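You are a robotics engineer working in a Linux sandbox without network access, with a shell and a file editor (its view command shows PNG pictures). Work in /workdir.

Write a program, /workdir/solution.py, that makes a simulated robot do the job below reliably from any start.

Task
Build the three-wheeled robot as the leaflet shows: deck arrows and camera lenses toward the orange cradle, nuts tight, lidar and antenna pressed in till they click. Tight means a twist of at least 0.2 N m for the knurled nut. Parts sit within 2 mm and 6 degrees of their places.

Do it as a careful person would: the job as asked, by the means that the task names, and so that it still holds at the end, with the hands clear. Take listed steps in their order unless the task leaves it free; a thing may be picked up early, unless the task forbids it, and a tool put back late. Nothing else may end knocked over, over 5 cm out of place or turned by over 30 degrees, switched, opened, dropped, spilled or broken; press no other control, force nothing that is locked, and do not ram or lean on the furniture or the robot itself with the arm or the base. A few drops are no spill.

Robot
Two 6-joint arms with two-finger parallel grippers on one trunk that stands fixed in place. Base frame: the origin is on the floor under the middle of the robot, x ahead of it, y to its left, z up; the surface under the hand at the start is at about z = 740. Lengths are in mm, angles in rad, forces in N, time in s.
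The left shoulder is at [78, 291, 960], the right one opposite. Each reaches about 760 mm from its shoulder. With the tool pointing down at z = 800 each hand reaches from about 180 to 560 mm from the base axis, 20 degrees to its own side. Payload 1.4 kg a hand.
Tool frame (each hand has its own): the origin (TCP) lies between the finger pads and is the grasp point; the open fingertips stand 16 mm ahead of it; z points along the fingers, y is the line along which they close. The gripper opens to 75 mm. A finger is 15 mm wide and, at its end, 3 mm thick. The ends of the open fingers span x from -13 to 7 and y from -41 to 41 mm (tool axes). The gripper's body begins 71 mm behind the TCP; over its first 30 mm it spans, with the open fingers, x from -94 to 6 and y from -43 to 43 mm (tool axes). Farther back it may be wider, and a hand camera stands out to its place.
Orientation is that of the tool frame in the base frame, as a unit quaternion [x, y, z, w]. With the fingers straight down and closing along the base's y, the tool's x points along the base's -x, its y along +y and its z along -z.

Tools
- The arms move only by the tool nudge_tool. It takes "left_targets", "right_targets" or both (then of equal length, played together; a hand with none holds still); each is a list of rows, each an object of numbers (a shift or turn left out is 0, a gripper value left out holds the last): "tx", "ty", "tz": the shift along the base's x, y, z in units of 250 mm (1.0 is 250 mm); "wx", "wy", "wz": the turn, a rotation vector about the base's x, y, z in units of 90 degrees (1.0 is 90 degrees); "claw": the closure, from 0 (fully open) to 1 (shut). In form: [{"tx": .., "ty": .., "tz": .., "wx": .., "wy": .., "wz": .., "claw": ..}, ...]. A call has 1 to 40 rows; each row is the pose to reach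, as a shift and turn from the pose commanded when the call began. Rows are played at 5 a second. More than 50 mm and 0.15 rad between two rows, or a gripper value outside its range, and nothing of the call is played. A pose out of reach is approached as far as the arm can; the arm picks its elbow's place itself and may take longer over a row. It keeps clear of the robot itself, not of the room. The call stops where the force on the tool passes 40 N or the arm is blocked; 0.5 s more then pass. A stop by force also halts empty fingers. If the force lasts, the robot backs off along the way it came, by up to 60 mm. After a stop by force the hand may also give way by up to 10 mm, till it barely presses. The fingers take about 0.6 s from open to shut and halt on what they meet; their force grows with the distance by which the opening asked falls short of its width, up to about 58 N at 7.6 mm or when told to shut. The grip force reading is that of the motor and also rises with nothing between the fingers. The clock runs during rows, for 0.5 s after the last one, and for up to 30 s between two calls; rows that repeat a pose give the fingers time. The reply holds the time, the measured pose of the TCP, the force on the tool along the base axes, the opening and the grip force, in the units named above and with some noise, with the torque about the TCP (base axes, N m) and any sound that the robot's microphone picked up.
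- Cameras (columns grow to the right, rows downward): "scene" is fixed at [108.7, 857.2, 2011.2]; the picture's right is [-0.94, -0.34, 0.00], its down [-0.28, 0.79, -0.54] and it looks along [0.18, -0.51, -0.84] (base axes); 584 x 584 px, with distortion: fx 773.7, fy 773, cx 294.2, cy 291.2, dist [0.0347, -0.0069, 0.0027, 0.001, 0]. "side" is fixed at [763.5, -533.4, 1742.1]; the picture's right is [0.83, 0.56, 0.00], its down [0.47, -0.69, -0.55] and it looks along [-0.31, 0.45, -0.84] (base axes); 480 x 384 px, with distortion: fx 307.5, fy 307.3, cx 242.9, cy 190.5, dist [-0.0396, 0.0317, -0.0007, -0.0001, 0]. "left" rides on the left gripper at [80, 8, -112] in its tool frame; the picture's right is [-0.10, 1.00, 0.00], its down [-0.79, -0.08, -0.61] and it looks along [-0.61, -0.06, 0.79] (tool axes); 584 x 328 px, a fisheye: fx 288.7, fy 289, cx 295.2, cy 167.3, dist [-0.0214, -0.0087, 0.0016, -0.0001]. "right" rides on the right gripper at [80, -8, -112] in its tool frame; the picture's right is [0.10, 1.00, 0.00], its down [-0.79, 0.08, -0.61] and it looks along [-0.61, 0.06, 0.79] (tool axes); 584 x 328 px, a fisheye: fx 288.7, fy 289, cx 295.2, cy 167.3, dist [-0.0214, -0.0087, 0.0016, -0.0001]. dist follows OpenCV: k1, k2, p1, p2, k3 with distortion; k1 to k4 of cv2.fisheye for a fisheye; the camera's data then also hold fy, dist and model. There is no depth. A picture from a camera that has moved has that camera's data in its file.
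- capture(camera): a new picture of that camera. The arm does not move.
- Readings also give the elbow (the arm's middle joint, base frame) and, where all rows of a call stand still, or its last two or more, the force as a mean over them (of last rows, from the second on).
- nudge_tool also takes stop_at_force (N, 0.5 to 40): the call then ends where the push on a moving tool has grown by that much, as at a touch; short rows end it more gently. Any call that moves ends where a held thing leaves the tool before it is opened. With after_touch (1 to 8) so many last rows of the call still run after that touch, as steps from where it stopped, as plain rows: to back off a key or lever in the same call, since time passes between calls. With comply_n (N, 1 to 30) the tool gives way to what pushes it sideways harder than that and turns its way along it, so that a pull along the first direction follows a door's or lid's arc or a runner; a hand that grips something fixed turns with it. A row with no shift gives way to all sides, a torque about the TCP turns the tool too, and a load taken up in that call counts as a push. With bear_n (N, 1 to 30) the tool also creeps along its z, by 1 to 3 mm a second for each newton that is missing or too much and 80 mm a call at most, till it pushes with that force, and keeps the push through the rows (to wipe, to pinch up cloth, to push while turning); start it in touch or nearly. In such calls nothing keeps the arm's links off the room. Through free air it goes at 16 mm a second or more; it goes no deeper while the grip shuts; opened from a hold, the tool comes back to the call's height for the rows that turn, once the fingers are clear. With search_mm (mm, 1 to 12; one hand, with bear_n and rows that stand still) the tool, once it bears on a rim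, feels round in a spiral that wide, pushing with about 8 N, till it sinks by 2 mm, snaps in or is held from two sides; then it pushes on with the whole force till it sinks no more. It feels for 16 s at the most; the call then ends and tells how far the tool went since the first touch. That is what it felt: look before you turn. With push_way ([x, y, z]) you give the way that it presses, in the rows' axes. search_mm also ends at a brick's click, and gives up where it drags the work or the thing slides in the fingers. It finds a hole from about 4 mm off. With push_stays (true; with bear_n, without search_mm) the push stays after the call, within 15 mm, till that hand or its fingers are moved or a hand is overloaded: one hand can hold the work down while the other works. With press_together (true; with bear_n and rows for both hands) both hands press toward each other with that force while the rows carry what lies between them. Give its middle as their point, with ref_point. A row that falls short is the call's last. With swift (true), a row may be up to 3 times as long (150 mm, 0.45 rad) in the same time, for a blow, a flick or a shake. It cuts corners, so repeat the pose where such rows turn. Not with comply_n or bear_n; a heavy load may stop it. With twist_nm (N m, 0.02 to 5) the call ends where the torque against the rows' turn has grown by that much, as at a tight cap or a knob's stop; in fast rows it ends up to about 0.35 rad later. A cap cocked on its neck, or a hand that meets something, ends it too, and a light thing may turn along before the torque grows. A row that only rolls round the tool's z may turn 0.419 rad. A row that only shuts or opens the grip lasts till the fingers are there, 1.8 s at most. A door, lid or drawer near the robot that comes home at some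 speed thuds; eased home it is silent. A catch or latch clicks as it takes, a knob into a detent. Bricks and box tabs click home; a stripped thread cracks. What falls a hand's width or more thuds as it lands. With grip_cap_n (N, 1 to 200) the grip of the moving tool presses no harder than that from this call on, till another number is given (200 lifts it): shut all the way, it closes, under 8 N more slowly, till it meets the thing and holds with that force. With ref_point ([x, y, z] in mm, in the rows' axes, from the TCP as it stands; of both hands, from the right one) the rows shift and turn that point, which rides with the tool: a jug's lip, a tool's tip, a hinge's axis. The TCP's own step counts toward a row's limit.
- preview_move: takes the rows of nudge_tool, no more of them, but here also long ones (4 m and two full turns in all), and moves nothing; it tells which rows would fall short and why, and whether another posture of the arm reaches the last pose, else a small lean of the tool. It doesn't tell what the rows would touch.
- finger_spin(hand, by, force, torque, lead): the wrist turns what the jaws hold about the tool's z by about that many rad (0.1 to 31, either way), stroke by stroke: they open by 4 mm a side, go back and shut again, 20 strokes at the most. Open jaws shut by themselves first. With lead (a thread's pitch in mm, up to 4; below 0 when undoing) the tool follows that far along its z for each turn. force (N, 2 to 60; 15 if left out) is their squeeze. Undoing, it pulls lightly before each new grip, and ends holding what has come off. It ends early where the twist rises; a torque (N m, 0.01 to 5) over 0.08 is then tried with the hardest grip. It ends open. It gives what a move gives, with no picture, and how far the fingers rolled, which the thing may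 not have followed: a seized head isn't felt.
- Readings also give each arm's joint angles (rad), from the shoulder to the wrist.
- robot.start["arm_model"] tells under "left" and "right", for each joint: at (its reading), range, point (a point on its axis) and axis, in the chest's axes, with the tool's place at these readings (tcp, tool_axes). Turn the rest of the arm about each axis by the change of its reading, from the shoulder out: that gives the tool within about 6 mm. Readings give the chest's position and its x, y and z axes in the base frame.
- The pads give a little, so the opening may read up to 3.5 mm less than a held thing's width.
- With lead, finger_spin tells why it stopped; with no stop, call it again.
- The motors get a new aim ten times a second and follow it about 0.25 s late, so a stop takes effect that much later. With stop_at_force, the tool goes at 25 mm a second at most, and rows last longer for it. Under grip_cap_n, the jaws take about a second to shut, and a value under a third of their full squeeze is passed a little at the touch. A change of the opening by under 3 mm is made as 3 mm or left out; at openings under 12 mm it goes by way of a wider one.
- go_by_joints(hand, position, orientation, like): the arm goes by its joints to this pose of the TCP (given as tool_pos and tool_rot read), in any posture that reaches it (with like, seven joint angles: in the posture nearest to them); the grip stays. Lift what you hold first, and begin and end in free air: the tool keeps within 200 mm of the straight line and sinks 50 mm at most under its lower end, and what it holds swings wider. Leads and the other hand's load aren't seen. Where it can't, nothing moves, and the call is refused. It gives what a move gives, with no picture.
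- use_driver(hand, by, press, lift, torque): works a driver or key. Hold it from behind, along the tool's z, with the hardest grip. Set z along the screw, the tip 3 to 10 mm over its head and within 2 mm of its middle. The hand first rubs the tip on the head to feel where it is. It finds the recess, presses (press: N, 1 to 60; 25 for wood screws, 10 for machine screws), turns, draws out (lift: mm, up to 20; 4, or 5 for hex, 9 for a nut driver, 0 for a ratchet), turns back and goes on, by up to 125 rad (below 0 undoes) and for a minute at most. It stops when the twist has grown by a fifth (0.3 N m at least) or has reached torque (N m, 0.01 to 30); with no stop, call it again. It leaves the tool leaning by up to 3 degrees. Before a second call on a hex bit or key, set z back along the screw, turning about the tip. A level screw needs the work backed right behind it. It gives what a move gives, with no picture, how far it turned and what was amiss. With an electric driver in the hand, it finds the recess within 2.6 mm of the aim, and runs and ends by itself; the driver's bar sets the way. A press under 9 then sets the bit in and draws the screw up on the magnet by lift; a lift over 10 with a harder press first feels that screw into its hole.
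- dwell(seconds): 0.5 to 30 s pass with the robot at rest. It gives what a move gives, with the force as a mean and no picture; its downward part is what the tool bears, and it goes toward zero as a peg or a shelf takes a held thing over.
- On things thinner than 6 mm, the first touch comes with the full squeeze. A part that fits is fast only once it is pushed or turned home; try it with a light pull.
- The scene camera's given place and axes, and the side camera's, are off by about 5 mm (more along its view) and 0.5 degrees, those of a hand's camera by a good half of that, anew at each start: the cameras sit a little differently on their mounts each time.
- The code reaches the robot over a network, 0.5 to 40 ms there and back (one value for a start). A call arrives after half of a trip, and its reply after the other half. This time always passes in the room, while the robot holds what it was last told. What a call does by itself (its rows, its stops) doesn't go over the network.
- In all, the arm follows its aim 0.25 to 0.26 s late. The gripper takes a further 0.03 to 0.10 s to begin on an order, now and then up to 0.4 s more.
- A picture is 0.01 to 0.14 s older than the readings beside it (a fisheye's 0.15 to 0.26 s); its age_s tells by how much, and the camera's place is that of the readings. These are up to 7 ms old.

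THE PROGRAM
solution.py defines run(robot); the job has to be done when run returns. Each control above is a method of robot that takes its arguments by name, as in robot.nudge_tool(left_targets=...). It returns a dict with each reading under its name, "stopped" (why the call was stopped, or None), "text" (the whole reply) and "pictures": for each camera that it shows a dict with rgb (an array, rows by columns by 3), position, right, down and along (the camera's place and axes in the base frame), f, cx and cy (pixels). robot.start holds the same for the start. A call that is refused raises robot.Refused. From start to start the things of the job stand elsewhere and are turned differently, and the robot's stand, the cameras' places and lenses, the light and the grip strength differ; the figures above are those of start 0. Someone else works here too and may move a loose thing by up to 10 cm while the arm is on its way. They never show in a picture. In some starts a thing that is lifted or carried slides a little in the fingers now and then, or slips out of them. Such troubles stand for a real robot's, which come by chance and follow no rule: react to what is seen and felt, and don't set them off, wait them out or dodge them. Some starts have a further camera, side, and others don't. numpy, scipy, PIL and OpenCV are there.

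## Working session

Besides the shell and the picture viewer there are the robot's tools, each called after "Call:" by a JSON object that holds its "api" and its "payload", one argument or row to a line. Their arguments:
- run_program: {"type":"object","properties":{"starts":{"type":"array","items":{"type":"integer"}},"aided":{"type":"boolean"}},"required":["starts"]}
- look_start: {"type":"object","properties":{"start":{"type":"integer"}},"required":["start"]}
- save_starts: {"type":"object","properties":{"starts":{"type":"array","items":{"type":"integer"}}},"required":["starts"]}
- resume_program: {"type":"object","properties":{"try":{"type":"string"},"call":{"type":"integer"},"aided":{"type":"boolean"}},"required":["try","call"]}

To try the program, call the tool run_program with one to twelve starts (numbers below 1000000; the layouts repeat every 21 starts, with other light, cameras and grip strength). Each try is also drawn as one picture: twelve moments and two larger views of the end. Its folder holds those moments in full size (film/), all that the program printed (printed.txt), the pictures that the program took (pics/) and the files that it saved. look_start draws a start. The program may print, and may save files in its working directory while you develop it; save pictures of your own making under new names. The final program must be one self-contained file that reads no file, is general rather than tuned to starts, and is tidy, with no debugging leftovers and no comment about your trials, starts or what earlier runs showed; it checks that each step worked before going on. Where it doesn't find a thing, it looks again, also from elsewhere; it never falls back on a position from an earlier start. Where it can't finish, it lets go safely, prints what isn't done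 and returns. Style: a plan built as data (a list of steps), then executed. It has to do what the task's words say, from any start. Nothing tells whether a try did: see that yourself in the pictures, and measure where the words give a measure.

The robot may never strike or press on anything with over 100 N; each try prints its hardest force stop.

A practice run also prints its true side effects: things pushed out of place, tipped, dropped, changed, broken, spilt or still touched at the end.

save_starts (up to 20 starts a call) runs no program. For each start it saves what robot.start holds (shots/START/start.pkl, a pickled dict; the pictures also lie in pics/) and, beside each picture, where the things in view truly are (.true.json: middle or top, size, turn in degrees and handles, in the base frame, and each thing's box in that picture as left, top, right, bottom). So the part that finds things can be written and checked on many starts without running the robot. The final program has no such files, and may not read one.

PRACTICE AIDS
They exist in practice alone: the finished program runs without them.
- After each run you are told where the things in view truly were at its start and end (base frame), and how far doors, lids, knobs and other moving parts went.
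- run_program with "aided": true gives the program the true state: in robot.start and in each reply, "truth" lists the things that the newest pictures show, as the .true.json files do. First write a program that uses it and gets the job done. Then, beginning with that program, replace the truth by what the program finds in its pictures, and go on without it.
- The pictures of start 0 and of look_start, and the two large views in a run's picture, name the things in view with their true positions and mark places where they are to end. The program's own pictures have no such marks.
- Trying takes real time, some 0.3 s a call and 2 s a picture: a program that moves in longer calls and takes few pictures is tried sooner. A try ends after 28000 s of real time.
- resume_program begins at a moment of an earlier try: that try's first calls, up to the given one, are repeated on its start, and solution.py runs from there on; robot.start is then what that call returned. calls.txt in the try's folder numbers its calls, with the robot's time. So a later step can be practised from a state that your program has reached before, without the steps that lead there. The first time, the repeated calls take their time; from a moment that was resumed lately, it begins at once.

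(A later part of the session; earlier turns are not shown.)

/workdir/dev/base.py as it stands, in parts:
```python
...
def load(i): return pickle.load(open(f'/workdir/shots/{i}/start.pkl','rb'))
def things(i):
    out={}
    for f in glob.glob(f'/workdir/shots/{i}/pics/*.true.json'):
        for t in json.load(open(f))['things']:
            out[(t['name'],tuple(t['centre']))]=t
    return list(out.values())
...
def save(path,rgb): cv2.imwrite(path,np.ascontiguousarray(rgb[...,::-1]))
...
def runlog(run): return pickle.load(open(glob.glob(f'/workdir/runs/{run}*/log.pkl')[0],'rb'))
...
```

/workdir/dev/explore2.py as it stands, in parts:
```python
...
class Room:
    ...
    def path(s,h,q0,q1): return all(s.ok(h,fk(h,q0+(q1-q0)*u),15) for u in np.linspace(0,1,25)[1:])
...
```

```bash
cd /workdir; cat dev/dv.py tmp/f1.py tmp/show.py; ls runs runs/009 runs/007; cat solution.py | head -80
```

```text
import sys,pickle,glob,json,time,os
sys.path.insert(0,'/workdir/dev')
for f in sorted(glob.glob('/workdir/src/*.py')): exec(compile(open(f).read(),f,'exec'))
from base import runlog,pics,load,things,save
np.set_printoptions(precision=2,suppress=True,linewidth=200)
def rd(S,r):
    for h in HANDS:
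        q=np.array(r[h+'_joint angles']); s=SIDE[h]; q=np.array([s*q[0],q[1],q[3],q[4],s*(q[5]-np.pi/2),s*q[6]])
        S.read(h,q,r[h+'_gripper_width'])
def draw(S,pic,bodies,sc=2,label=''):
    im=cv2.resize((255*(pic.rgb/255.)**.75).astype(np.uint8),None,fx=sc,fy=sc,interpolation=cv2.INTER_CUBIC)
    for b in bodies:
        e=S.edges(pic,b,1500)
        if e is None: continue
        for p,t in zip(e.pixels,e.trust):
            x,y=np.round((p+.5)*sc-.5).astype(int); im[y:y+1+(sc>2),x:x+1+(sc>2)]=(0,255,0) if t>.9 else (255,0,255)
    cv2.putText(im,str(label),(4,14),0,.5,(255,255,0),1); return im
def sheet(ims,cols,path='/workdir/tmp/a.png'):
    H=max(i.shape[0] for i in ims);W=max(i.shape[1] for i in ims); m=np.zeros(((len(ims)+cols-1)//cols*H,cols*W,3),np.uint8)
    for k,i in enumerate(ims): m[k//cols*H:k//cols*H+i.shape[0],k%cols*W:k%cols*W+i.shape[1]]=i
    save(path,m)
def truthpose(t):
    n=t['name']; c=np.array(t['centre']); Y=turn('z',radians(t['yaw'])); P=pose(at=c)@Y
    if n=='drive unit': return 'drive',P@turn('y',-radians(min(t['tilt'],11.5)))@shift(6)
    if 'spacer' in n: return n.split()[0],P@turn('x',radians(t['tilt']))
    if 'deck' in n: return n.split()[0],P@turn('z',-np.pi/2)@shift(z=-t['size'][2]/2)
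    k={'robot battery':'battery','robot computer':'computer','stereo camera':'stereo','knurled nut':'nut'}[n]
    return k,P@turn('z',-np.pi/2)@shift(z=-t['size'][2]/2)
CENTRES={0:(425,-20),4:(475,-70),6:(475,30)}
def centre(lay):
    if lay%21 in CENTRES: return CENTRES[lay%21]
    c=[t['centre'] for t in things(lay%21) if t['name']=='upper deck'][0]; return c[0]-45,c[1]+235
exec(open('/workdir/dev/dv.py').read())
st=int(sys.argv[1]); s=load(st); S=Sight(); rd(S,s); C=centre(st)
t=time.time(); P=[S.take(c,s['pictures'][c]) for c in('scene','left','right')]
for p in P:
    F=Search(S,[p]); T,g,pp=F.best('chassis'); print(p.camera,T[:3,3],np.degrees(np.arctan2(T[1,0],T[0,0])),g,pp,C,time.time()-t)
ch=S.add('chassis',shift(*C,BENCH)@STATION,spread(.5,.5,.01,.01,.01,.1)); S.station=shift(*C,BENCH); S.add('racks',shift(*C,BENCH),spread(1,1,1,.1,.1,.1))
for p in P: S.fit(p,ch)
F=Search(S,P); print(time.time()-t)
TT=[truthpose(x) for x in things(st)]
for k,n in(('leaflet',1),('lower',1),('upper',1),('battery',1),('computer',1),('drive',3),('lidar',1),('antenna',1),('long',3),('nut',3),('stereo',1),('short',3)):
    for i in range(n):
        b=F.find(k)
        if b is None: print(k,'none'); continue
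        T=S.where(b); d=[twist_between(x,T) for kk,x in TT if kk==k]
        print(k,T[:3,3],np.array([S.presence(p,b) for p in P]).T.round(1).tolist(),min(d,key=lambda d:norm(d[:3]))*np.r_[1,1,1,[57.3]*3] if d else '',round(time.time()-t,1))
sheet([draw(S,p,S.bodies,1.2) for p in P[:2]],2)
import sys,pickle; sys.path.insert(0,'/workdir/dev')
from base import *
# show.py run scale cols idx... (idx = n or n:x0,y0,x1,y1 ; r suffix rotates)
run,sc,cols=sys.argv[1],float(sys.argv[2]),int(sys.argv[3])
L=[e for e in pickle.load(open(glob.glob(f'/workdir/runs/{run}*/log.pkl')[0],'rb')) if e['kind']=='pic']
ims=[]
for a in sys.argv[4:]:
    rot=a.endswith('r'); a=a.rstrip('r'); n=int(a.split(':')[0]); im=L[n-1]['pic']['rgb']
    if ':' in a: x0,y0,x1,y1=map(int,a.split(':')[1].split(',')); im=im[y0:y1,x0:x1]
    if rot: im=im[::-1,::-1]
    im=cv2.resize(np.ascontiguousarray(im),None,fx=sc,fy=sc,interpolation=cv2.INTER_CUBIC); cv2.putText(im,str(n),(4,14),0,0.5,(255,255,0),1); ims.append(im)
H=max(i.shape[0] for i in ims);W=max(i.shape[1] for i in ims); rows=(len(ims)+cols-1)//cols
m=np.zeros((rows*H,cols*W,3),np.uint8)
for k,i in enumerate(ims): m[k//cols*H:k//cols*H+i.shape[0],k%cols*W:k%cols*W+i.shape[1]]=i
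save('/workdir/tmp/a.png',m)
runs:
003_start21
004_start0
005_start12
006_start9
007_start38
008_start38
009_start17
import numpy as np, pickle
from scipy.spatial.transform import Rotation as Rot
np.set_printoptions(precision=2,suppress=True,linewidth=200)
def Rx(a): c,s=np.cos(a),np.sin(a); return np.array([[1,0,0],[0,c,-s],[0,s,c]])
def Ry(a): c,s=np.cos(a),np.sin(a); return np.array([[c,0,s],[0,1,0],[-s,0,c]])
def Rz(a): c,s=np.cos(a),np.sin(a); return np.array([[c,-s,0],[s,c,0],[0,0,1]])
def pose(R=np.eye(3),p=(0,0,0)):
    T=np.eye(4); T[:3,:3]=R; T[:3,3]=p; return T
def inv(T): return pose(T[:3,:3].T,-T[:3,:3].T@T[:3,3])
def logR(R): return Rot.from_matrix(R).as_rotvec()
def expR(w): return Rot.from_rotvec(w).as_matrix()
SIDE={'left':-1,'right':1}
LO=np.array([-2.5,-1.535,0.035,-1.535,-1.535,-2.059]); HI=np.array([2.5,2.059,3.054,1.535,1.535,2.059])
def base(h): return np.array([60.,-300.*SIDE[h],960.])
def fk(h,q):
    R=Rz(q[0]); p=base(h)+R@[20,0,0]
    p=p+R@Ry(q[1])@[0,0,264]; p=p+R@Ry(q[1]+q[2])@[-60,0,245]
    R=R@Ry(q[1]+q[2]+q[3]); p=p+R@[0,0,74]; R=R@Rx(q[4])@Rz(q[5])
    return pose(R,p+R@[44,0,166.3])
def ik(h,T):
    R=T[:3,:3]; W=T[:3,3]-R@[44,0,166.3]-base(h)
    a=np.arctan2(W[1],W[0]); M=Rz(-a)@R
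    b=-np.arcsin(M[1,2]); pitch=np.arctan2(M[0,2],M[2,2])%(2*np.pi); c=np.arctan2(M[1,0],M[1,1])
    x=np.hypot(W[0],W[1])-20-74*np.sin(pitch); z=W[2]-74*np.cos(pitch)
    L1,L2=264,np.hypot(60,245); cs=(x*x+z*z-L1*L1-L2*L2)/(2*L1*L2)
    if abs(cs)>1: return None
    e=np.arccos(cs); q1=np.arctan2(x,z)-np.arctan2(L2*np.sin(e),L1+L2*np.cos(e)); q2=e+np.arctan2(60,245)
    q=np.array([a,q1,q2,pitch-q1-q2,b,c])
    return q if (q>LO+.02).all() and (q<HI-.02).all() else None
def joints(h,r):
    q=np.array(r[h+'_joint angles']); s=SIDE[h]
    return np.array([s*q[0],q[1],q[3],q[4],s*(q[5]-np.pi/2),s*q[6]])
def readT(h,r): return pose(Rot.from_quat(r[h+'_tool_rot']).as_matrix(),r[h+'_tool_pos'])
def toolR(az,tilt,roll=0,side=0):
    return Rz(np.radians(az))@Ry(np.pi-np.radians(tilt))@Rx(np.radians(side))@Rz(np.radians(roll))
class X:
    def __init__(s,robot):
        s.robot=robot; s.r=robot.start; s.cmd={h:readT(h,s.r) for h in SIDE}; s.log=[]; s.n=0
    def T(s,h): return readT(h,s.r)
    def rows(s,h,Ts,claw=None,**kw):
        T0=s.cmd[h]; rows=[]
        for T in Ts:
            d=(T[:3,3]-T0[:3,3])/250; w=logR(T[:3,:3]@T0[:3,:3].T)/(np.pi/2)
            row=dict(zip(('tx','ty','tz','wx','wy','wz'),map(float,[*d,*w])))
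            if claw is not None: row['claw']=claw
            rows.append(row)
        r=s.r=s.robot.nudge_tool(**{h+'_targets':rows},**kw); s.cmd[h]=Ts[-1]
        extra={k:v for k,v in r.items() if not any(k.startswith(p) for p in('left_','right_','chest','text','pictures','truth','left joints','right joints')) and k!='t' and v is not None}
        if extra: print('  !',extra)
        if r['stopped'] or any('out of reach' in k for k in r): s.cmd[h]=s.T(h)
        s.log.append(dict(kind='move',h=h,cmd=Ts[-1],r={k:v for k,v in r.items() if k!='pictures'}))
        return r
    def line(s,h,T,step=40,claw=None,hold=1,**kw):
        T0=s.cmd[h]; d=T[:3,3]-T0[:3,3]; w=logR(T[:3,:3]@T0[:3,:3].T)
        n=int(max(np.linalg.norm(d)/step,np.linalg.norm(w)/0.13))+1
        return s.rows(h,[pose(expR(w*i/n)@T0[:3,:3],T0[:3,3]+d*i/n) for i in range(1,n+1)]+[T]*hold,claw,**kw)
    def go(s,h,T,claw=None,zmin=None):
        q0=ik(h,s.cmd[h]); q1=ik(h,T)
        if q1 is None: print('unreachable',T[:3,3]); return None
        if q0 is None: q0=joints(h,s.r)
        n=2
        while True:
            Ts=[fk(h,q0+(q1-q0)*i/n) for i in range(n+1)]
            if max(np.linalg.norm(a[:3,3]-b[:3,3])/42 for a,b in zip(Ts,Ts[1:]))<1 and max(np.linalg.norm(logR(a[:3,:3]@b[:3,:3].T))/.13 for a,b in zip(Ts,Ts[1:]))<1: break
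            n+=1
        return s.rows(h,Ts[1:]+[T,T],claw)
    def cap(s,c,tag=''):
        r=s.robot.capture(camera=c); s.n+=1
        s.log.append(dict(kind='pic',cam=c,tag=tag,pic=r['pictures'][c],r={k:v for k,v in s.r.items() if k!='pictures'},truth=r.get('truth')))
        return r
    def view(s,h,target,dist,tilt,roll=0,side=0,ang=20,zmin=0,tag=''):
        az=np.degrees(np.arctan2(*(np.array(target)-base(h))[1::-1]))
        R=toolR(az,tilt,roll,side); d=R@Ry(-np.radians(ang))@[0,0,1]
        while True:
            p=np.array(target)-d*dist-R@[80,-8*SIDE[h],-112]
            if p[2]>=zmin: break
            dist+=5
        if s.go(h,pose(R,p)) is None: return
        print('view',s.n,tag,h,dist,s.T(h)[:3,3]-p,np.degrees(logR(s.T(h)[:3,:3]@R.T)),s.r[h+'_force'])
        return s.cap(h,tag)ls: cannot access 'runs/009': No such file or directory
ls: cannot access 'runs/007': No such file or directory
```

View /workdir/start0/pics/000_scene.png

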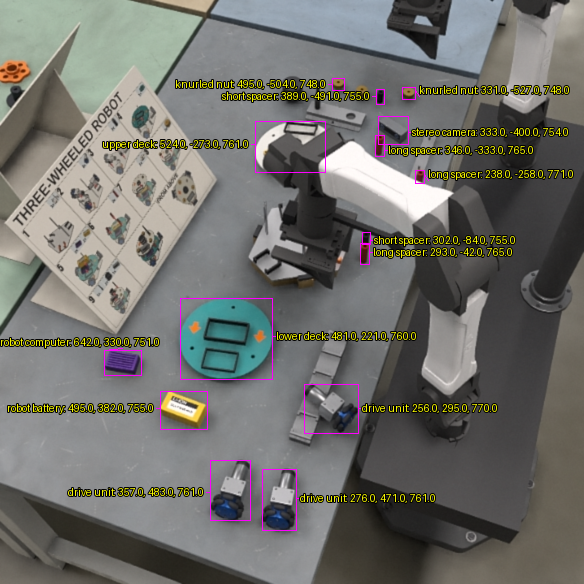

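```bash
cd /workdir; cat dev/base.py; ls runs/*; cat tmp/tr.py; python tmp/tr.py 2>/dev/null | head -30; python - <<'E'
import sys; sys.path.insert(0,'dev')
from base import *
import json
t=things(0)
for x in t: print(x)
E
```

```text
import pickle,json,glob,numpy as np,cv2
from scipy.spatial.transform import Rotation as Rot
def load(i): return pickle.load(open(f'/workdir/shots/{i}/start.pkl','rb'))
def things(i):
    out={}
    for f in glob.glob(f'/workdir/shots/{i}/pics/*.true.json'):
        for t in json.load(open(f))['things']:
            out[(t['name'],tuple(t['centre']))]=t
    return list(out.values())
def loadpic(path):
    d=json.load(open(path[:-4]+'.json')); d['rgb']=cv2.imread(path)[...,::-1].copy(); return d
def camT(p):
    R=np.array([p['right'],p['down'],p['along']],float).T
    u,_,v=np.linalg.svd(R); T=np.eye(4); T[:3,:3]=u@v; T[:3,3]=p['position']; return T
def proj(p,X,T=None):
    if T is None: T=camT(p)
    c=(np.asarray(X,float)-T[:3,3])@T[:3,:3]
    k=p['dist']
    if p['model']=='fisheye':
        r=np.hypot(c[...,0],c[...,1])+1e-9; th=np.arctan2(r,c[...,2]); t2=th*th
        d=th*(1+t2*(k[0]+t2*(k[1]+t2*(k[2]+t2*k[3]))))/r
        x,y=c[...,0]*d,c[...,1]*d
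    else:
        x,y=c[...,0]/c[...,2],c[...,1]/c[...,2]; r2=x*x+y*y
        g=1+r2*(k[0]+r2*(k[1]+r2*k[4]))
        x,y=x*g+2*k[2]*x*y+k[3]*(r2+2*x*x), y*g+k[2]*(r2+2*y*y)+2*k[3]*x*y
    return np.stack([x*p['f']+p['cx'],y*p['fy']+p['cy']],-1)
def ortho(p,z,x0,x1,y0,y1,s=1.0,T=None):
    xs=np.arange(x1,x0,-1/s); ys=np.arange(y1,y0,-1/s)
    X,Y=np.meshgrid(xs,ys,indexing='ij')
    uv=proj(p,np.stack([X,Y,np.full_like(X,z)],-1),T).astype(np.float32)
    return cv2.remap(p['rgb'],uv[...,0],uv[...,1],cv2.INTER_CUBIC)
def save(path,rgb): cv2.imwrite(path,np.ascontiguousarray(rgb[...,::-1]))
def rays(p,uv):
    uv=np.asarray(uv,float); x=(uv[...,0]-p['cx'])/p['f']; y=(uv[...,1]-p['cy'])/p['fy']; k=p['dist']
    if p['model']=='fisheye':
        d=np.hypot(x,y)+1e-12; th=d.copy()
        for _ in range(8): t2=th*th; th=d/(1+t2*(k[0]+t2*(k[1]+t2*(k[2]+t2*k[3]))))
        return np.stack([x/d*np.sin(th),y/d*np.sin(th),np.cos(th)],-1)
    a,b=x.copy(),y.copy()
    for _ in range(8):
        r2=a*a+b*b; g=1+r2*(k[0]+r2*(k[1]+r2*k[4]))
        a,b=(x-2*k[2]*a*b-k[3]*(r2+2*a*a))/g,(y-k[2]*(r2+2*b*b)-2*k[3]*a*b)/g
    v=np.stack([a,b,np.ones_like(a)],-1); return v/np.linalg.norm(v,axis=-1,keepdims=True)
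def runlog(run): return pickle.load(open(glob.glob(f'/workdir/runs/{run}*/log.pkl')[0],'rb'))
def pics(run): return [e for e in runlog(run) if e['kind']=='pic']
runs/003_start21:
pics

runs/004_start0:
calls.txt
film
film.png
pics
printed.txt
solution.py

runs/005_start12:
calls.txt
film
film.png
log.pkl
pics
printed.txt
solution.py

runs/006_start9:
calls.txt
film
film.png
log.pkl
pics
printed.txt
solution.py

runs/007_start38:
calls.txt
film
film.png
log.pkl
pics
printed.txt
solution.py

runs/008_start38:
calls.txt
film
film.png
log.pkl
pics
printed.txt
solution.py

runs/009_start17:
calls.txt
film
film.png
log.pkl
pics
printed.txt
solution.py
import json,glob,collections
def things(i):
    out={}
    for f in glob.glob(f'/workdir/shots/{i}/pics/*.true.json'):
        for t in json.load(open(f))['things']:
            out[(t['name'],tuple(t.get('centre',t.get('top',[]))))]=t
    return list(out.values())
if __name__=='__main__':
    by=collections.defaultdict(list)
    for i in range(21):
        for t in things(i): by[t['name']].append((i,t))
    for n,l in by.items():
        print('==',n,len(l),l[0][1].get('size'),set(k for _,t in l for k in t))
        print(' '.join(f"{i}:({t['centre'][0]:.0f},{t['centre'][1]:.0f},{t['centre'][2]:.0f} y{t['yaw']:.0f} t{t['tilt']})" for i,t in l))
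== drive unit 63 [93.0, 54.0, 54.0] {'foot_top_z', 'tilt', 'yaw', 'box', 'name', 'centre', 'size'}
0:(276,471,761 y98 t11) 0:(357,483,761 y94 t11) 0:(256,295,770 y160 t12) 1:(398,478,761 y-109 t12) 1:(331,258,761 y105 t12) 1:(354,69,761 y111 t11) 2:(418,382,761 y97 t16) 2:(391,255,771 y180 t0) 2:(391,170,771 y180 t0) 3:(463,478,761 y163 t12) 3:(341,305,771 y180 t0) 3:(277,153,761 y-53 t13) 4:(363,390,761 y154 t12) 4:(292,208,767 y175 t11) 4:(271,70,761 y101 t20) 5:(527,472,761 y-142 t23) 5:(344,281,770 y129 t9) 5:(391,170,771 y180 t0) 6:(426,464,761 y174 t18) 6:(341,305,771 y180 t0) 6:(341,220,771 y180 t0) 7:(535,377,761 y-18 t11) 7:(391,155,771 y180 t0) 7:(391,70,771 y180 t0) 8:(502,519,761 y10 t14) 8:(502,445,761 y4 t20) 8:(286,175,761 y83 t11) 9:(376,290,761 y81 t22) 9:(423,463,761 y-3 t20) 9:(400,82,761 y175 t11) 10:(391,440,771 y180 t0) 10:(517,462,761 y-23 t11) 10:(465,352,761 y-2 t11) 11:(291,340,771 y180 t0) 11:(266,450,761 y-122 t12) 11:(238,-81,761 y91 t12) 12:(241,390,771 y180 t0) 12:(282,250,761 y93 t12) 12:(203,150,761 y-86 t12) 13:(391,440,771 y180 t0) 13:(391,355,771 y180 t0) 13:(377,565,761 y-77 t17) 14:(234,364,761 y76 t17) 14:(471,480,761 y135 t11) 14:(291,170,771 y180 t0) 15:(391,440,771 y180 t0) 15:(402,582,761 y-62 t11) 15:(447,259,761 y-41 t12) 16:(510,486,761 y10 t12) 16:(241,285,761 y-106 t14) 16:(317,480,761 y38 t11) 17:(291,440,771 y180 t0) 17:(291,355,771 y180 t0) 17:(291,270,771 y180 t0) 18:(322,367,761 y-174 t17) 18:(341,205,771 y180 t0) 18:(341,120,771 y180 t0) 19:(296,493,761 y148 t16) 19:(291,355,771 y180 t0) 19:(291,270,771 y180 t0) 20:(368,406,761 y-82 t24) 20:(441,305,771 y180 t0) 20:(377,113,761 y-85 t21)
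== short spacer 63 [15.0, 15.0, 30.0] {'foot_top_z', 'tilt', 'yaw', 'box', 'name', 'centre', 'size'}
0:(378,-236,755 y-61 t0) 0:(302,-84,755 y15 t0) 0:(389,-491,755 y90 t0) 1:(379,-289,755 y103 t0) 1:(449,-526,755 y94 t0) 1:(448,-144,755 y166 t0) 2:(387,83,755 y-48 t0) 2:(341,-39,755 y-141 t0) 2:(708,-329,755 y-174 t0) 3:(378,-232,755 y71 t0) 3:(350,-159,755 y37 t0) 3:(339,-102,755 y-124 t0) 4:(386,61,755 y-102 t0) 4:(333,-16,755 y57 t0) 4:(407,-340,755 y-28 t0) 5:(389,9,755 y129 t0) 5:(394,-283,755 y93 t0) 5:(363,-477,755 y63 t0) 6:(310,5,755 y74 t0) 6:(313,99,755 y173 t0) 6:(305,-72,755 y-61 t0) 7:(372,-78,755 y85 t0) 7:(450,-476,755 y-131 t0) 7:(415,-280,755 y-19 t0) 8:(295,87,755 y-75 t0) 8:(343,-379,755 y54 t0) 8:(610,-322,755 y50 t0) 9:(420,-66,755 y163 t0) 9:(438,-337,755 y173 t0) 9:(523,-336,755 y-42 t0) 10:(368,99,755 y-31 t0) 10:(461,-267,755 y-93 t0) 10:(457,-365,755 y46 t0) 11:(276,-499,755 y-147 t0) 11:(219,136,755 y-60 t0) 11:(272,-258,755 y172 t0) 12:(528,3,755 y99 t0) 12:(455,-314,747 y174 t90) 12:(305,-242,755 y117 t0) 13:(362,17,755 y-129 t0) 13:(353,-272,761 y-28 t0) 13:(598,-266,755 y-124 t0) 14:(285,-45,755 y93 t0) 14:(311,111,755 y-38 t0) 14:(242,-422,761 y21 t0) 15:(415,-57,755 y46 t0) 15:(457,-217,755 y90 t0) 15:(376,149,755 y-73 t0) 16:(233,98,755 y124 t0) 16:(547,-105,755 y46 t0) 16:(613,-149,755 y171 t0) 17:(253,205,755 y-137 t0) 17:(603,-223,755 y-26 t0) 17:(229,-419,755 y178 t0) 18:(349,-386,755 y-167 t0) 18:(294,-372,761 y171 t0) 18:(667,-293,755 y-10 t0) 19:(253,183,755 y179 t0) 19:(319,-73,755 y-5 t0) 19:(354,-324,755 y-56 t0) 20:(483,-130,755 y-64 t0) 20:(445,-276,755 y89 t0) 20:(463,-228,755 y159 t0)
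== long spacer 63 [15.0, 15.0, 50.0] {'foot_top_z', 'tilt', 'yaw', 'box', 'name', 'centre', 'size'}
0:(346,-333,765 y-145 t0) 0:(238,-258,771 y46 t0) 0:(293,-42,765 y30 t0) 1:(384,-60,765 y72 t0) 1:(445,-477,765 y-46 t0) 1:(380,-208,765 y178 t0) 2:(335,-496,765 y86 t0) 2:(762,-375,765 y68 t0) 2:(341,-166,771 y-147 t0) 3:(565,-441,765 y-34 t0) 3:(499,-463,765 y-135 t0) 3:(418,-504,765 y-131 t0) 4:(342,-214,765 y-4 t0) 4:(331,-174,765 y42 t0) 4:(261,-267,747 y-76 t90) 5:(387,-67,765 y84 t0) 5:(596,-504,765 y17 t0) 5:(352,-23,765 y178 t0) 6:(517,-331,769 y81 t0) 6:(381,-503,765 y-12 t0) 6:(259,-360,765 y159 t0) 7:(394,-459,765 y111 t0) 7:(417,-634,765 y-85 t0) 7:(570,-458,756 y171 t67) 8:(268,-319,765 y-48 t0) 8:(308,-74,765 y158 t0) 8:(569,-442,765 y30 t0) 9:(420,16,765 y-125 t0) 9:(363,-14,765 y17 t0) 9:(482,-362,765 y52 t0) 10:(450,-179,765 y168 t0) 10:(610,-255,747 y-25 t90) 10:(350,-192,771 y-154 t0) 11:(349,-390,765 y-138 t0) 11:(238,-505,765 y133 t0) 11:(314,-393,765 y-81 t0) 12:(293,-310,765 y-78 t0) 12:(540,-296,765 y-65 t0) 12:(515,-433,765 y70 t0) 13:(342,-108,771 y-134 t0) 13:(679,-279,765 y-99 t0) 13:(309,-198,765 y96 t0) 14:(352,-408,765 y-141 t0) 14:(352,-506,765 y-76 t0) 14:(359,-247,765 y-102 t0) 15:(426,-284,765 y54 t0) 15:(473,-273,765 y14 t0) 15:(439,-324,765 y-81 t0) 16:(249,-36,765 y161 t0) 16:(593,-352,765 y-41 t0) 16:(383,-482,765 y106 t0) 17:(268,15,765 y70 t0) 17:(253,68,765 y46 t0) 17:(294,-73,747 y-82 t90) 18:(626,-445,765 y91 t0) 18:(392,-430,765 y-174 t0) 18:(275,-281,765 y-59 t0) 19:(301,-121,765 y-54 t0) 19:(612,-155,765 y-109 t0) 19:(327,-179,765 y153 t0) 20:(372,-197,765 y-166 t0) 20:(405,-65,765 y40 t0) 20:(493,-358,765 y-117 t0)
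== lower deck 21 [172.0, 172.0, 17.0] {'foot_top_z', 'tilt', 'yaw', 'box', 'name', 'centre', 'size'}
0:(481,221,760 y-170 t0) 1:(624,243,760 y180 t8) 2:(555,227,760 y-9 t0) 3:(511,281,760 y-2 t0) 4:(520,165,760 y-90 t0) 5:(601,221,760 y-95 t0) 6:(560,250,760 y-166 t0) 7:(603,211,756 y7 t5) 8:(559,250,760 y-180 t0) 9:(586,269,760 y-163 t0) 10:(623,302,760 y-179 t8) 11:(470,215,760 y-90 t0) 12:(452,271,760 y169 t0) 13:(570,315,760 y-90 t0) 14:(470,215,760 y-90 t0) 15:(612,318,760 y-6 t0) 16:(470,215,760 y-90 t0) 17:(470,315,760 y-90 t0) 18:(512,232,759 y169 t7) 19:(454,326,760 y7 t0) 20:(620,265,760 y-90 t0)
== upper deck 21 [172.0, 172.0, 18.0] {'foot_top_z', 'tilt', 'yaw', 'box', 'name', 'centre', 'size'}
0:(524,-273,761 y4 t8) 1:(570,-205,761 y-90 t0) 2:(570,-255,761 y-90 t0) 3:(520,-205,761 y-90 t0) 4:(551,-329,761 y-89 t0) 5:(570,-255,761 y-90 t0) 6:(553,-219,761 y179 t0) 7:(570,-355,761 y-90 t0) 8:(520,-205,761 y-90 t0) 9:(620,-205,761 y-90 t0) 10:(570,-155,761 y-90 t0) 11:(470,-255,761 y-90 t0) 12:(420,-205,761 y-90 t0) 13:(570,-155,761 y-90 t0) 14:(470,-255,761 y-90 t0) 15:(570,-155,761 y-90 t0) 16:(470,-255,761 y-90 t0) 17:(470,-155,761 y-90 t0) 18:(520,-305,761 y-90 t0) 19:(470,-155,761 y-90 t0) 20:(620,-205,761 y-90 t0)
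== robot battery 21 [72.0, 36.0, 30.0] {'foot_top_z', 'tilt', 'yaw', 'box', 'name', 'centre', 'size'}
0:(495,382,755 y178 t0) 1:(594,485,755 y-121 t0) 2:(530,408,755 y-180 t0) 3:(688,510,755 y146 t0) 4:(623,432,755 y53 t0) 5:(728,375,755 y-74 t0) 6:(656,427,755 y-175 t0) 7:(363,-21,755 y-25 t0) 8:(417,311,755 y103 t0) 9:(564,457,755 y82 t0) 10:(778,411,755 y47 t0) 11:(430,417,755 y-75 t0) 12:(272,478,755 y-144 t0) 13:(478,459,755 y-80 t0) 14:(606,350,755 y71 t0) 15:(601,540,755 y73 t0) 16:(468,404,755 y163 t0) 17:(577,522,755 y-84 t0) 18:(670,218,755 y1 t0) 19:(425,553,755 y90 t0) 20:(720,412,755 y167 t0)
== robot computer 21 [56.0, 34.0, 22.0] {'foot_top_z', 'tilt', 'yaw', 'box', 'name', 'centre', 'size'}
0:(642,330,751 y-171 t0) 1:(724,411,751 y-70 t0) 2:(727,384,751 y-175 t0) 3:(706,245,751 y48 t0) 4:(740,309,751 y-80 t0) 5:(383,438,751 y-15 t0) 6:(607,512,751 y109 t0) 7:(435,303,751 y78 t0) 8:(413,492,751 y-63 t0) 9:(757,462,751 y-168 t0) 10:(631,490,751 y-46 t0) 11:(611,296,751 y11 t0) 12:(527,445,751 y-178 t0) 13:(721,526,751 y74 t0) 14:(348,308,751 y92 t0) 15:(472,388,751 y94 t0) 16:(645,280,751 y-142 t0) 17:(351,538,751 y-69 t0) 18:(786,257,751 y149 t0) 19:(646,465,751 y34 t0) 20:(755,312,751 y152 t0)
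== stereo camera 21 [66.0, 24.0, 28.0] {'foot_top_z', 'tilt', 'yaw', 'box', 'name', 'centre', 'size'}
0:(333,-400,754 y155 t0) 1:(424,-402,754 y61 t0) 2:(428,-419,754 y138 t0) 3:(313,-468,754 y141 t0) 4:(416,-576,754 y46 t0) 5:(452,-455,754 y68 t0) 6:(405,-319,754 y1 t0) 7:(397,-168,754 y96 t0) 8:(369,-125,754 y-100 t0) 9:(478,-259,754 y-87 t0) 10:(344,-408,754 y128 t0) 11:(313,-193,754 y-166 t0) 12:(276,-156,754 y14 t0) 13:(780,-293,754 y65 t0) 14:(292,-389,754 y-100 t0) 15:(370,-416,754 y-31 t0) 16:(318,-355,754 y26 t0) 17:(661,-317,754 y-127 t0) 18:(385,-285,754 y110 t0) 19:(584,-412,754 y-51 t0) 20:(477,-464,754 y104 t0)
== knurled nut 42 [27.0, 27.0, 17.0] {'foot_top_z', 'tilt', 'yaw', 'box', 'name', 'centre', 'size'}
0:(495,-504,748 y130 t0) 0:(331,-527,748 y-50 t0) 1:(338,-82,748 y-121 t0) 1:(430,-307,748 y172 t0) 2:(411,-214,748 y-76 t0) 2:(692,-116,748 y-118 t0) 3:(400,-125,748 y-81 t0) 3:(620,-329,748 y67 t0) 4:(349,-409,748 y110 t0) 4:(406,-467,748 y37 t0) 5:(753,-381,748 y69 t0) 5:(419,-525,748 y23 t0) 6:(387,-146,748 y-110 t0) 6:(420,-265,748 y159 t0) 7:(340,-169,748 y167 t0) 7:(439,-535,748 y-120 t0) 8:(359,-212,748 y160 t0) 8:(670,-409,748 y48 t0) 9:(736,122,748 y138 t0) 9:(496,-126,748 y166 t0) 10:(430,-73,748 y-48 t0) 10:(446,-122,748 y-88 t0) 11:(336,-263,748 y121 t0) 11:(319,-344,748 y90 t0) 12:(240,-33,748 y3 t0) 12:(574,-84,748 y116 t0) 13:(406,-240,748 y175 t0) 13:(374,180,748 y-59 t0) 14:(575,-485,748 y81 t0) 14:(435,-371,748 y6 t0) 15:(383,-167,748 y152 t0) 15:(454,-134,748 y-174 t0) 16:(348,-424,748 y157 t0) 16:(257,-498,748 y-169 t0) 17:(587,-57,748 y86 t0) 17:(297,-318,748 y-114 t0) 18:(353,-523,748 y-143 t0) 18:(695,-334,748 y7 t0) 19:(350,-249,748 y-177 t0) 19:(295,-12,748 y-66 t0) 20:(451,-370,748 y-74 t0) 20:(678,-440,748 y-79 t0)
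{'name': 'drive unit', 'centre': [276.0, 471.0, 761.0], 'size': [93.0, 54.0, 54.0], 'yaw': 98.0, 'tilt': 11, 'foot_top_z': [725.0, 797.0], 'box': [487, -7, 566, 65]}
{'name': 'drive unit', 'centre': [357.0, 483.0, 761.0], 'size': [93.0, 54.0, 54.0], 'yaw': 94.0, 'tilt': 11, 'foot_top_z': [725.0, 797.0], 'box': [492, 56, 556, 107]}
{'name': 'drive unit', 'centre': [256.0, 295.0, 770.0], 'size': [93.0, 54.0, 54.0], 'yaw': 160.0, 'tilt': 12, 'foot_top_z': [735.0, 806.0], 'box': [389, -42, 474, 55]}
{'name': 'short spacer', 'centre': [378.0, -236.0, 755.0], 'size': [15.0, 15.0, 30.0], 'yaw': -61.0, 'tilt': 0, 'foot_top_z': [740.0, 770.0], 'box': [75, 127, 91, 144]}
{'name': 'short spacer', 'centre': [302.0, -84.0, 755.0], 'size': [15.0, 15.0, 30.0], 'yaw': 15.0, 'tilt': 0, 'foot_top_z': [740.0, 770.0], 'box': [120, 67, 138, 88]}
{'name': 'short spacer', 'centre': [389.0, -491.0, 755.0], 'size': [15.0, 15.0, 30.0], 'yaw': 90.0, 'tilt': 0, 'foot_top_z': [740.0, 770.0], 'box': [18, 149, 28, 162]}
{'name': 'long spacer', 'centre': [346.0, -333.0, 765.0], 'size': [15.0, 15.0, 50.0], 'yaw': -145.0, 'tilt': 0, 'foot_top_z': [740.0, 790.0], 'box': [34, 122, 54, 144]}
{'name': 'long spacer', 'centre': [238.0, -258.0, 771.0], 'size': [15.0, 15.0, 50.0], 'yaw': 46.0, 'tilt': 0, 'foot_top_z': [746.0, 796.0], 'box': [26, 61, 52, 86]}
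{'name': 'long spacer', 'centre': [293.0, -42.0, 765.0], 'size': [15.0, 15.0, 50.0], 'yaw': 30.0, 'tilt': 0, 'foot_top_z': [740.0, 790.0], 'box': [136, 54, 163, 81]}
{'name': 'lower deck', 'centre': [481.0, 221.0, 760.0], 'size': [172.0, 172.0, 17.0], 'yaw': -170.0, 'tilt': 0, 'foot_top_z': [752.0, 769.0], 'box': [303, 105, 415, 199]}
{'name': 'upper deck', 'centre': [524.0, -273.0, 761.0], 'size': [172.0, 172.0, 18.0], 'yaw': 4.0, 'tilt': 8, 'foot_top_z': [739.0, 782.0], 'box': [71, 166, 144, 221]}
{'name': 'robot battery', 'centre': [495.0, 382.0, 755.0], 'size': [72.0, 36.0, 30.0], 'yaw': 178.0, 'tilt': 0, 'foot_top_z': [740.0, 770.0], 'box': [437, 133, 472, 181]}
{'name': 'robot computer', 'centre': [642.0, 330.0, 751.0], 'size': [56.0, 34.0, 22.0], 'yaw': -171.0, 'tilt': 0, 'foot_top_z': [740.0, 762.0]}
{'name': 'stereo camera', 'centre': [333.0, -400.0, 754.0], 'size': [66.0, 24.0, 28.0], 'yaw': 155.0, 'tilt': 0, 'foot_top_z': [740.0, 768.0], 'box': [17, 108, 40, 148]}
{'name': 'knurled nut', 'centre': [495.0, -504.0, 748.0], 'size': [27.0, 27.0, 17.0], 'yaw': 130.0, 'tilt': 0, 'foot_top_z': [740.0, 757.0], 'box': [38, 183, 48, 194]}
{'name': 'knurled nut', 'centre': [331.0, -527.0, 748.0], 'size': [27.0, 27.0, 17.0], 'yaw': -50.0, 'tilt': 0, 'foot_top_z': [740.0, 757.0], 'box': [2, 130, 12, 144]}
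```

```bash
cd /workdir; ls runs/008_start38/pics | wc -l; python - <<'E'
import sys,glob; sys.path.insert(0,'dev')
from base import *
fs=sorted(glob.glob('runs/008_start38/pics/*.png'))
print(len(fs))
ims=[cv2.imread(f)[...,::-1] for f in fs if 'left' in f or 'right' in f]
print(len(ims))
ims=ims[2:][:36]
cols=4
H,W=246,438
m=np.zeros(((len(ims)+cols-1)//cols*H,cols*W,3),np.uint8)
for k,i in enumerate(ims):
    j=cv2.resize(np.ascontiguousarray(i),(W,H),interpolation=cv2.INTER_AREA); cv2.putText(j,str(k),(4,14),0,.5,(255,255,0),1)
    m[k//cols*H:k//cols*H+H,k%cols*W:k%cols*W+W]=j
save('tmp/a.png',m)
E
cat runs/009_start17/calls.txt | head -20
```

```text
76
38
36
1 2.4 s nudge_tool
2 3.9 s nudge_tool
3 4.8 s nudge_tool
4 6.3 s nudge_tool
5 7.2 s nudge_tool
6 8.8 s nudge_tool
7 10.5 s nudge_tool
8 12.0 s nudge_tool
9 13.5 s nudge_tool
10 14.4 s nudge_tool
11 15.3 s nudge_tool
12 16.8 s nudge_tool
13 17.8 s nudge_tool
14 19.3 s nudge_tool
15 20.9 s nudge_tool
16 21.8 s nudge_tool
17 23.3 s nudge_tool
18 24.2 s nudge_tool
19 25.3 s nudge_tool
20 26.3 s nudge_tool
```

View /workdir/tmp/a.png

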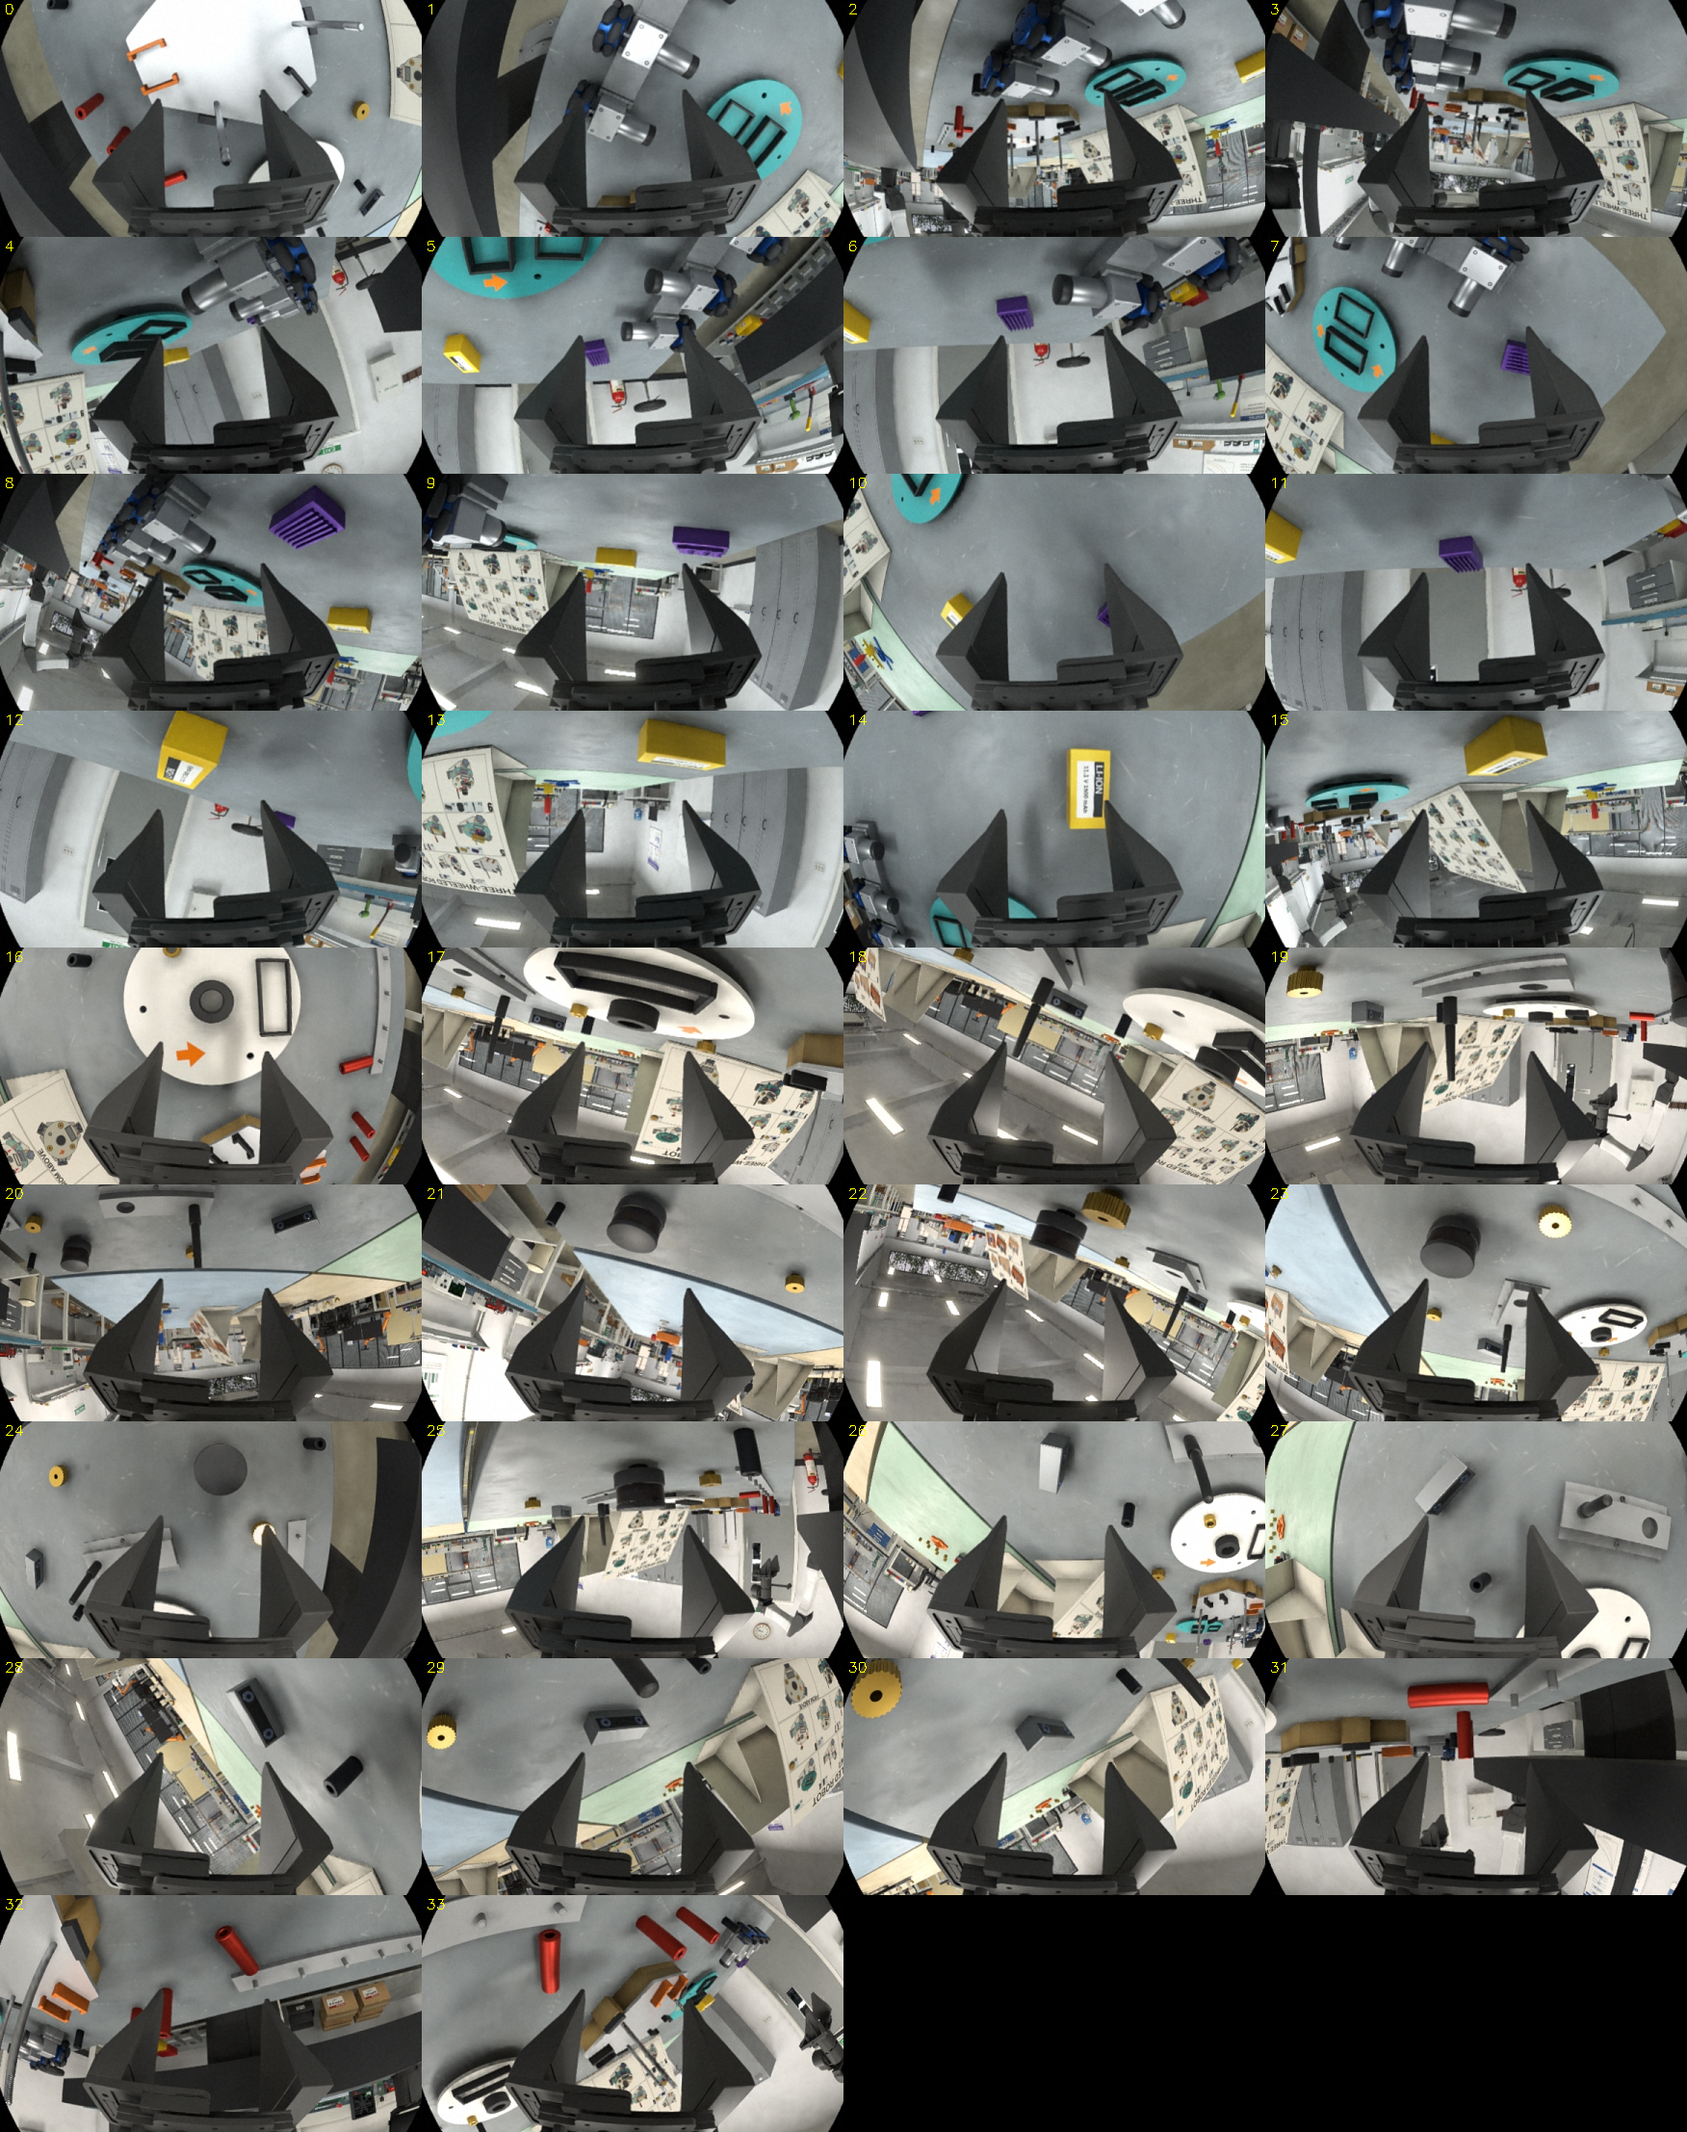

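```bash
cd /workdir; df -h . | tail -1; ls runs/008_start38/pics | head -12; python - <<'E'
import sys; sys.path.insert(0,'dev')
from base import *
L=runlog('009'); r=L[3]['r']
for k,v in r.items(): print(k, str(v)[:900])
s=load(3); print([ (k, type(v)) for k,v in s.items()])
for i in range(0,40,3):
    s=load(i); print(i,s['left_tool_pos'],s['right_tool_pos'],list(s['pictures']))
E
```

```text
/dev/vda        252G  1.8G   80G   3% /
000_left.json
000_left.png
000_right.json
000_right.png
000_scene.json
000_scene.png
000_side.json
000_side.png
002_left.json
002_left.png
007_left.json
007_left.png
stopped None
text t: 6.3
left_tool_pos: [481.3, 246.0, 878.9]
left_tool_rot: [0.092, 0.996, -0.003, 0.003]
left_force: [5.1, -0.5, -1.1]
left_ft_torque: [0.07, 0.02, -0.02]
left_gripper_width: 75.0
left_gripper_force: 0.1
left_joint angles: [0.131, 0.833, 0.0, 1.049, 1.253, 1.566, -0.054]
left_elbow: [274.0, 272.1, 1138.0]
right_tool_pos: [278.7, -432.4, 975.9]
right_tool_rot: [0.006, 1.0, 0.0, -0.011]
right_force: [0.0, 0.0, -0.4]
right_ft_torque: [0.0, 0.01, 0.0]
right_gripper_width: 75.0
right_gripper_force: 0.0
right_joint angles: [-0.463, 0.103, 0.0, 1.738, 1.321, 1.581, -0.45]
right_elbow: [102.1, -321.0, 1222.9]
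left joints allow a turn about the tool's z of: [2.094, -2.094]
chest position: [-0.3, 0.2, 959.9]
chest axes: [[1.0, 0.0, 0.0], [0.0, 1.0, 0.0], [0.0, 0.0, 1.0]]
t 6.3
left_tool_pos [481.3, 246.0, 878.9]
left_tool_rot [0.092, 0.996, -0.003, 0.003]
left_force [5.1, -0.5, -1.1]
left_ft_torque [0.07, 0.02, -0.02]
left_gripper_width 75.0
left_gripper_force 0.1
left_joint angles [0.131, 0.833, 0.0, 1.049, 1.253, 1.566, -0.054]
left_elbow [274.0, 272.1, 1138.0]
right_tool_pos [278.7, -432.4, 975.9]
right_tool_rot [0.006, 1.0, 0.0, -0.011]
right_force [0.0, 0.0, -0.4]
right_ft_torque [0.0, 0.01, 0.0]
right_gripper_width 75.0
right_gripper_force 0.0
right_joint angles [-0.463, 0.103, 0.0, 1.738, 1.321, 1.581, -0.45]
right_elbow [102.1, -321.0, 1222.9]
left joints allow a turn about the tool's z of [2.094, -2.094]
chest position [-0.3, 0.2, 959.9]
chest axes [[1.0, 0.0, 0.0], [0.0, 1.0, 0.0], [0.0, 0.0, 1.0]]
truth [{'name': 'drive unit', 'centre': [291.0, 440.0, 771.0], 'size': [93.0, 54.0, 54.0], 'yaw': 180.0, 'tilt': 0, 'foot_top_z': [744.0, 798.0]}, {'name': 'drive unit', 'centre': [291.0, 355.0, 771.0], 'size': [93.0, 54.0, 54.0], 'yaw': 180.0, 'tilt': 0, 'foot_top_z': [744.0, 798.0]}, {'name': 'drive unit', 'centre': [291.0, 270.0, 771.0], 'size': [93.0, 54.0, 54.0], 'yaw': 180.0, 'tilt': 0, 'foot_top_z': [744.0, 798.0]}, {'name': 'short spacer', 'centre': [253.0, 205.0, 755.0], 'size': [15.0, 15.0, 30.0], 'yaw': -137.0, 'tilt': 0, 'foot_top_z': [740.0, 770.0]}, {'name': 'short spacer', 'centre': [603.0, -223.0, 755.0], 'size': [15.0, 15.0, 30.0], 'yaw': -26.0, 'tilt': 0, 'foot_top_z': [740.0, 770.0]}, {'name': 'short spacer', 'centre': [229.0, -419.0, 755.0], 'size': [15.0, 15.0, 30.0], 'yaw': 178.0, 'tilt': 0, 'foot_top_z': [740.0, 770.0]}, {'name': 'long spacer', 'centre':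 [268.0, 15.0, 76
[('stopped', <class 'NoneType'>), ('text', <class 'str'>), ('t', <class 'float'>), ('left_tool_pos', <class 'list'>), ('left_tool_rot', <class 'list'>), ('left_force', <class 'list'>), ('left_ft_torque', <class 'list'>), ('left_gripper_width', <class 'float'>), ('left_gripper_force', <class 'float'>), ('left_joint angles', <class 'list'>), ('left_elbow', <class 'list'>), ('right_tool_pos', <class 'list'>), ('right_tool_rot', <class 'list'>), ('right_force', <class 'list'>), ('right_ft_torque', <class 'list'>), ('right_gripper_width', <class 'float'>), ('right_gripper_force', <class 'float'>), ('right_joint angles', <class 'list'>), ('right_elbow', <class 'list'>), ('chest position', <class 'list'>), ('chest axes', <class 'list'>), ('pictures', <class 'dict'>), ('arm_model', <class 'dict'>)]
0 [298.2, 151.8, 979.3] [274.1, -448.9, 977.5] ['scene', 'right', 'left', 'side']
3 [267.1, 63.1, 980.8] [246.0, -484.1, 977.7] ['scene', 'right', 'left', 'side']
6 [295.7, 149.6, 980.3] [278.0, -440.6, 977.0] ['scene', 'right', 'left', 'side']
9 [317.6, 112.2, 980.0] [243.7, -487.9, 977.3] ['scene', 'right', 'left', 'side']
12 [274.0, 442.6, 978.4] [303.8, -137.0, 1015.0] ['scene', 'right', 'left', 'side']
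15 [306.3, 130.8, 981.8] [261.4, -462.2, 1007.4] ['scene', 'right', 'left', 'side']
18 [311.3, 120.5, 979.9] [247.9, -480.2, 978.0] ['scene', 'right', 'left', 'side']
21 [307.9, 132.3, 979.5] [274.0, -447.8, 978.0] ['scene', 'right', 'left', 'side']
24 [315.1, 112.0, 979.8] [246.0, -484.3, 977.6] ['scene', 'right', 'left', 'side']
27 [329.0, 216.4, 979.9] [279.0, -439.8, 1008.0] ['scene', 'right', 'left', 'side']
30 [309.1, 124.8, 1005.2] [295.8, -150.7, 979.7] ['scene', 'right', 'left', 'side']
33 [261.3, 72.0, 1025.2] [245.4, -477.4, 1021.6] ['scene', 'right', 'left', 'side']
36 [299.9, 147.5, 1007.3] [293.8, -162.8, 1009.7] ['scene', 'right', 'left', 'side']
39 [263.2, 79.1, 1023.5] [248.9, -481.4, 977.0] ['scene', 'right', 'left', 'side']
```

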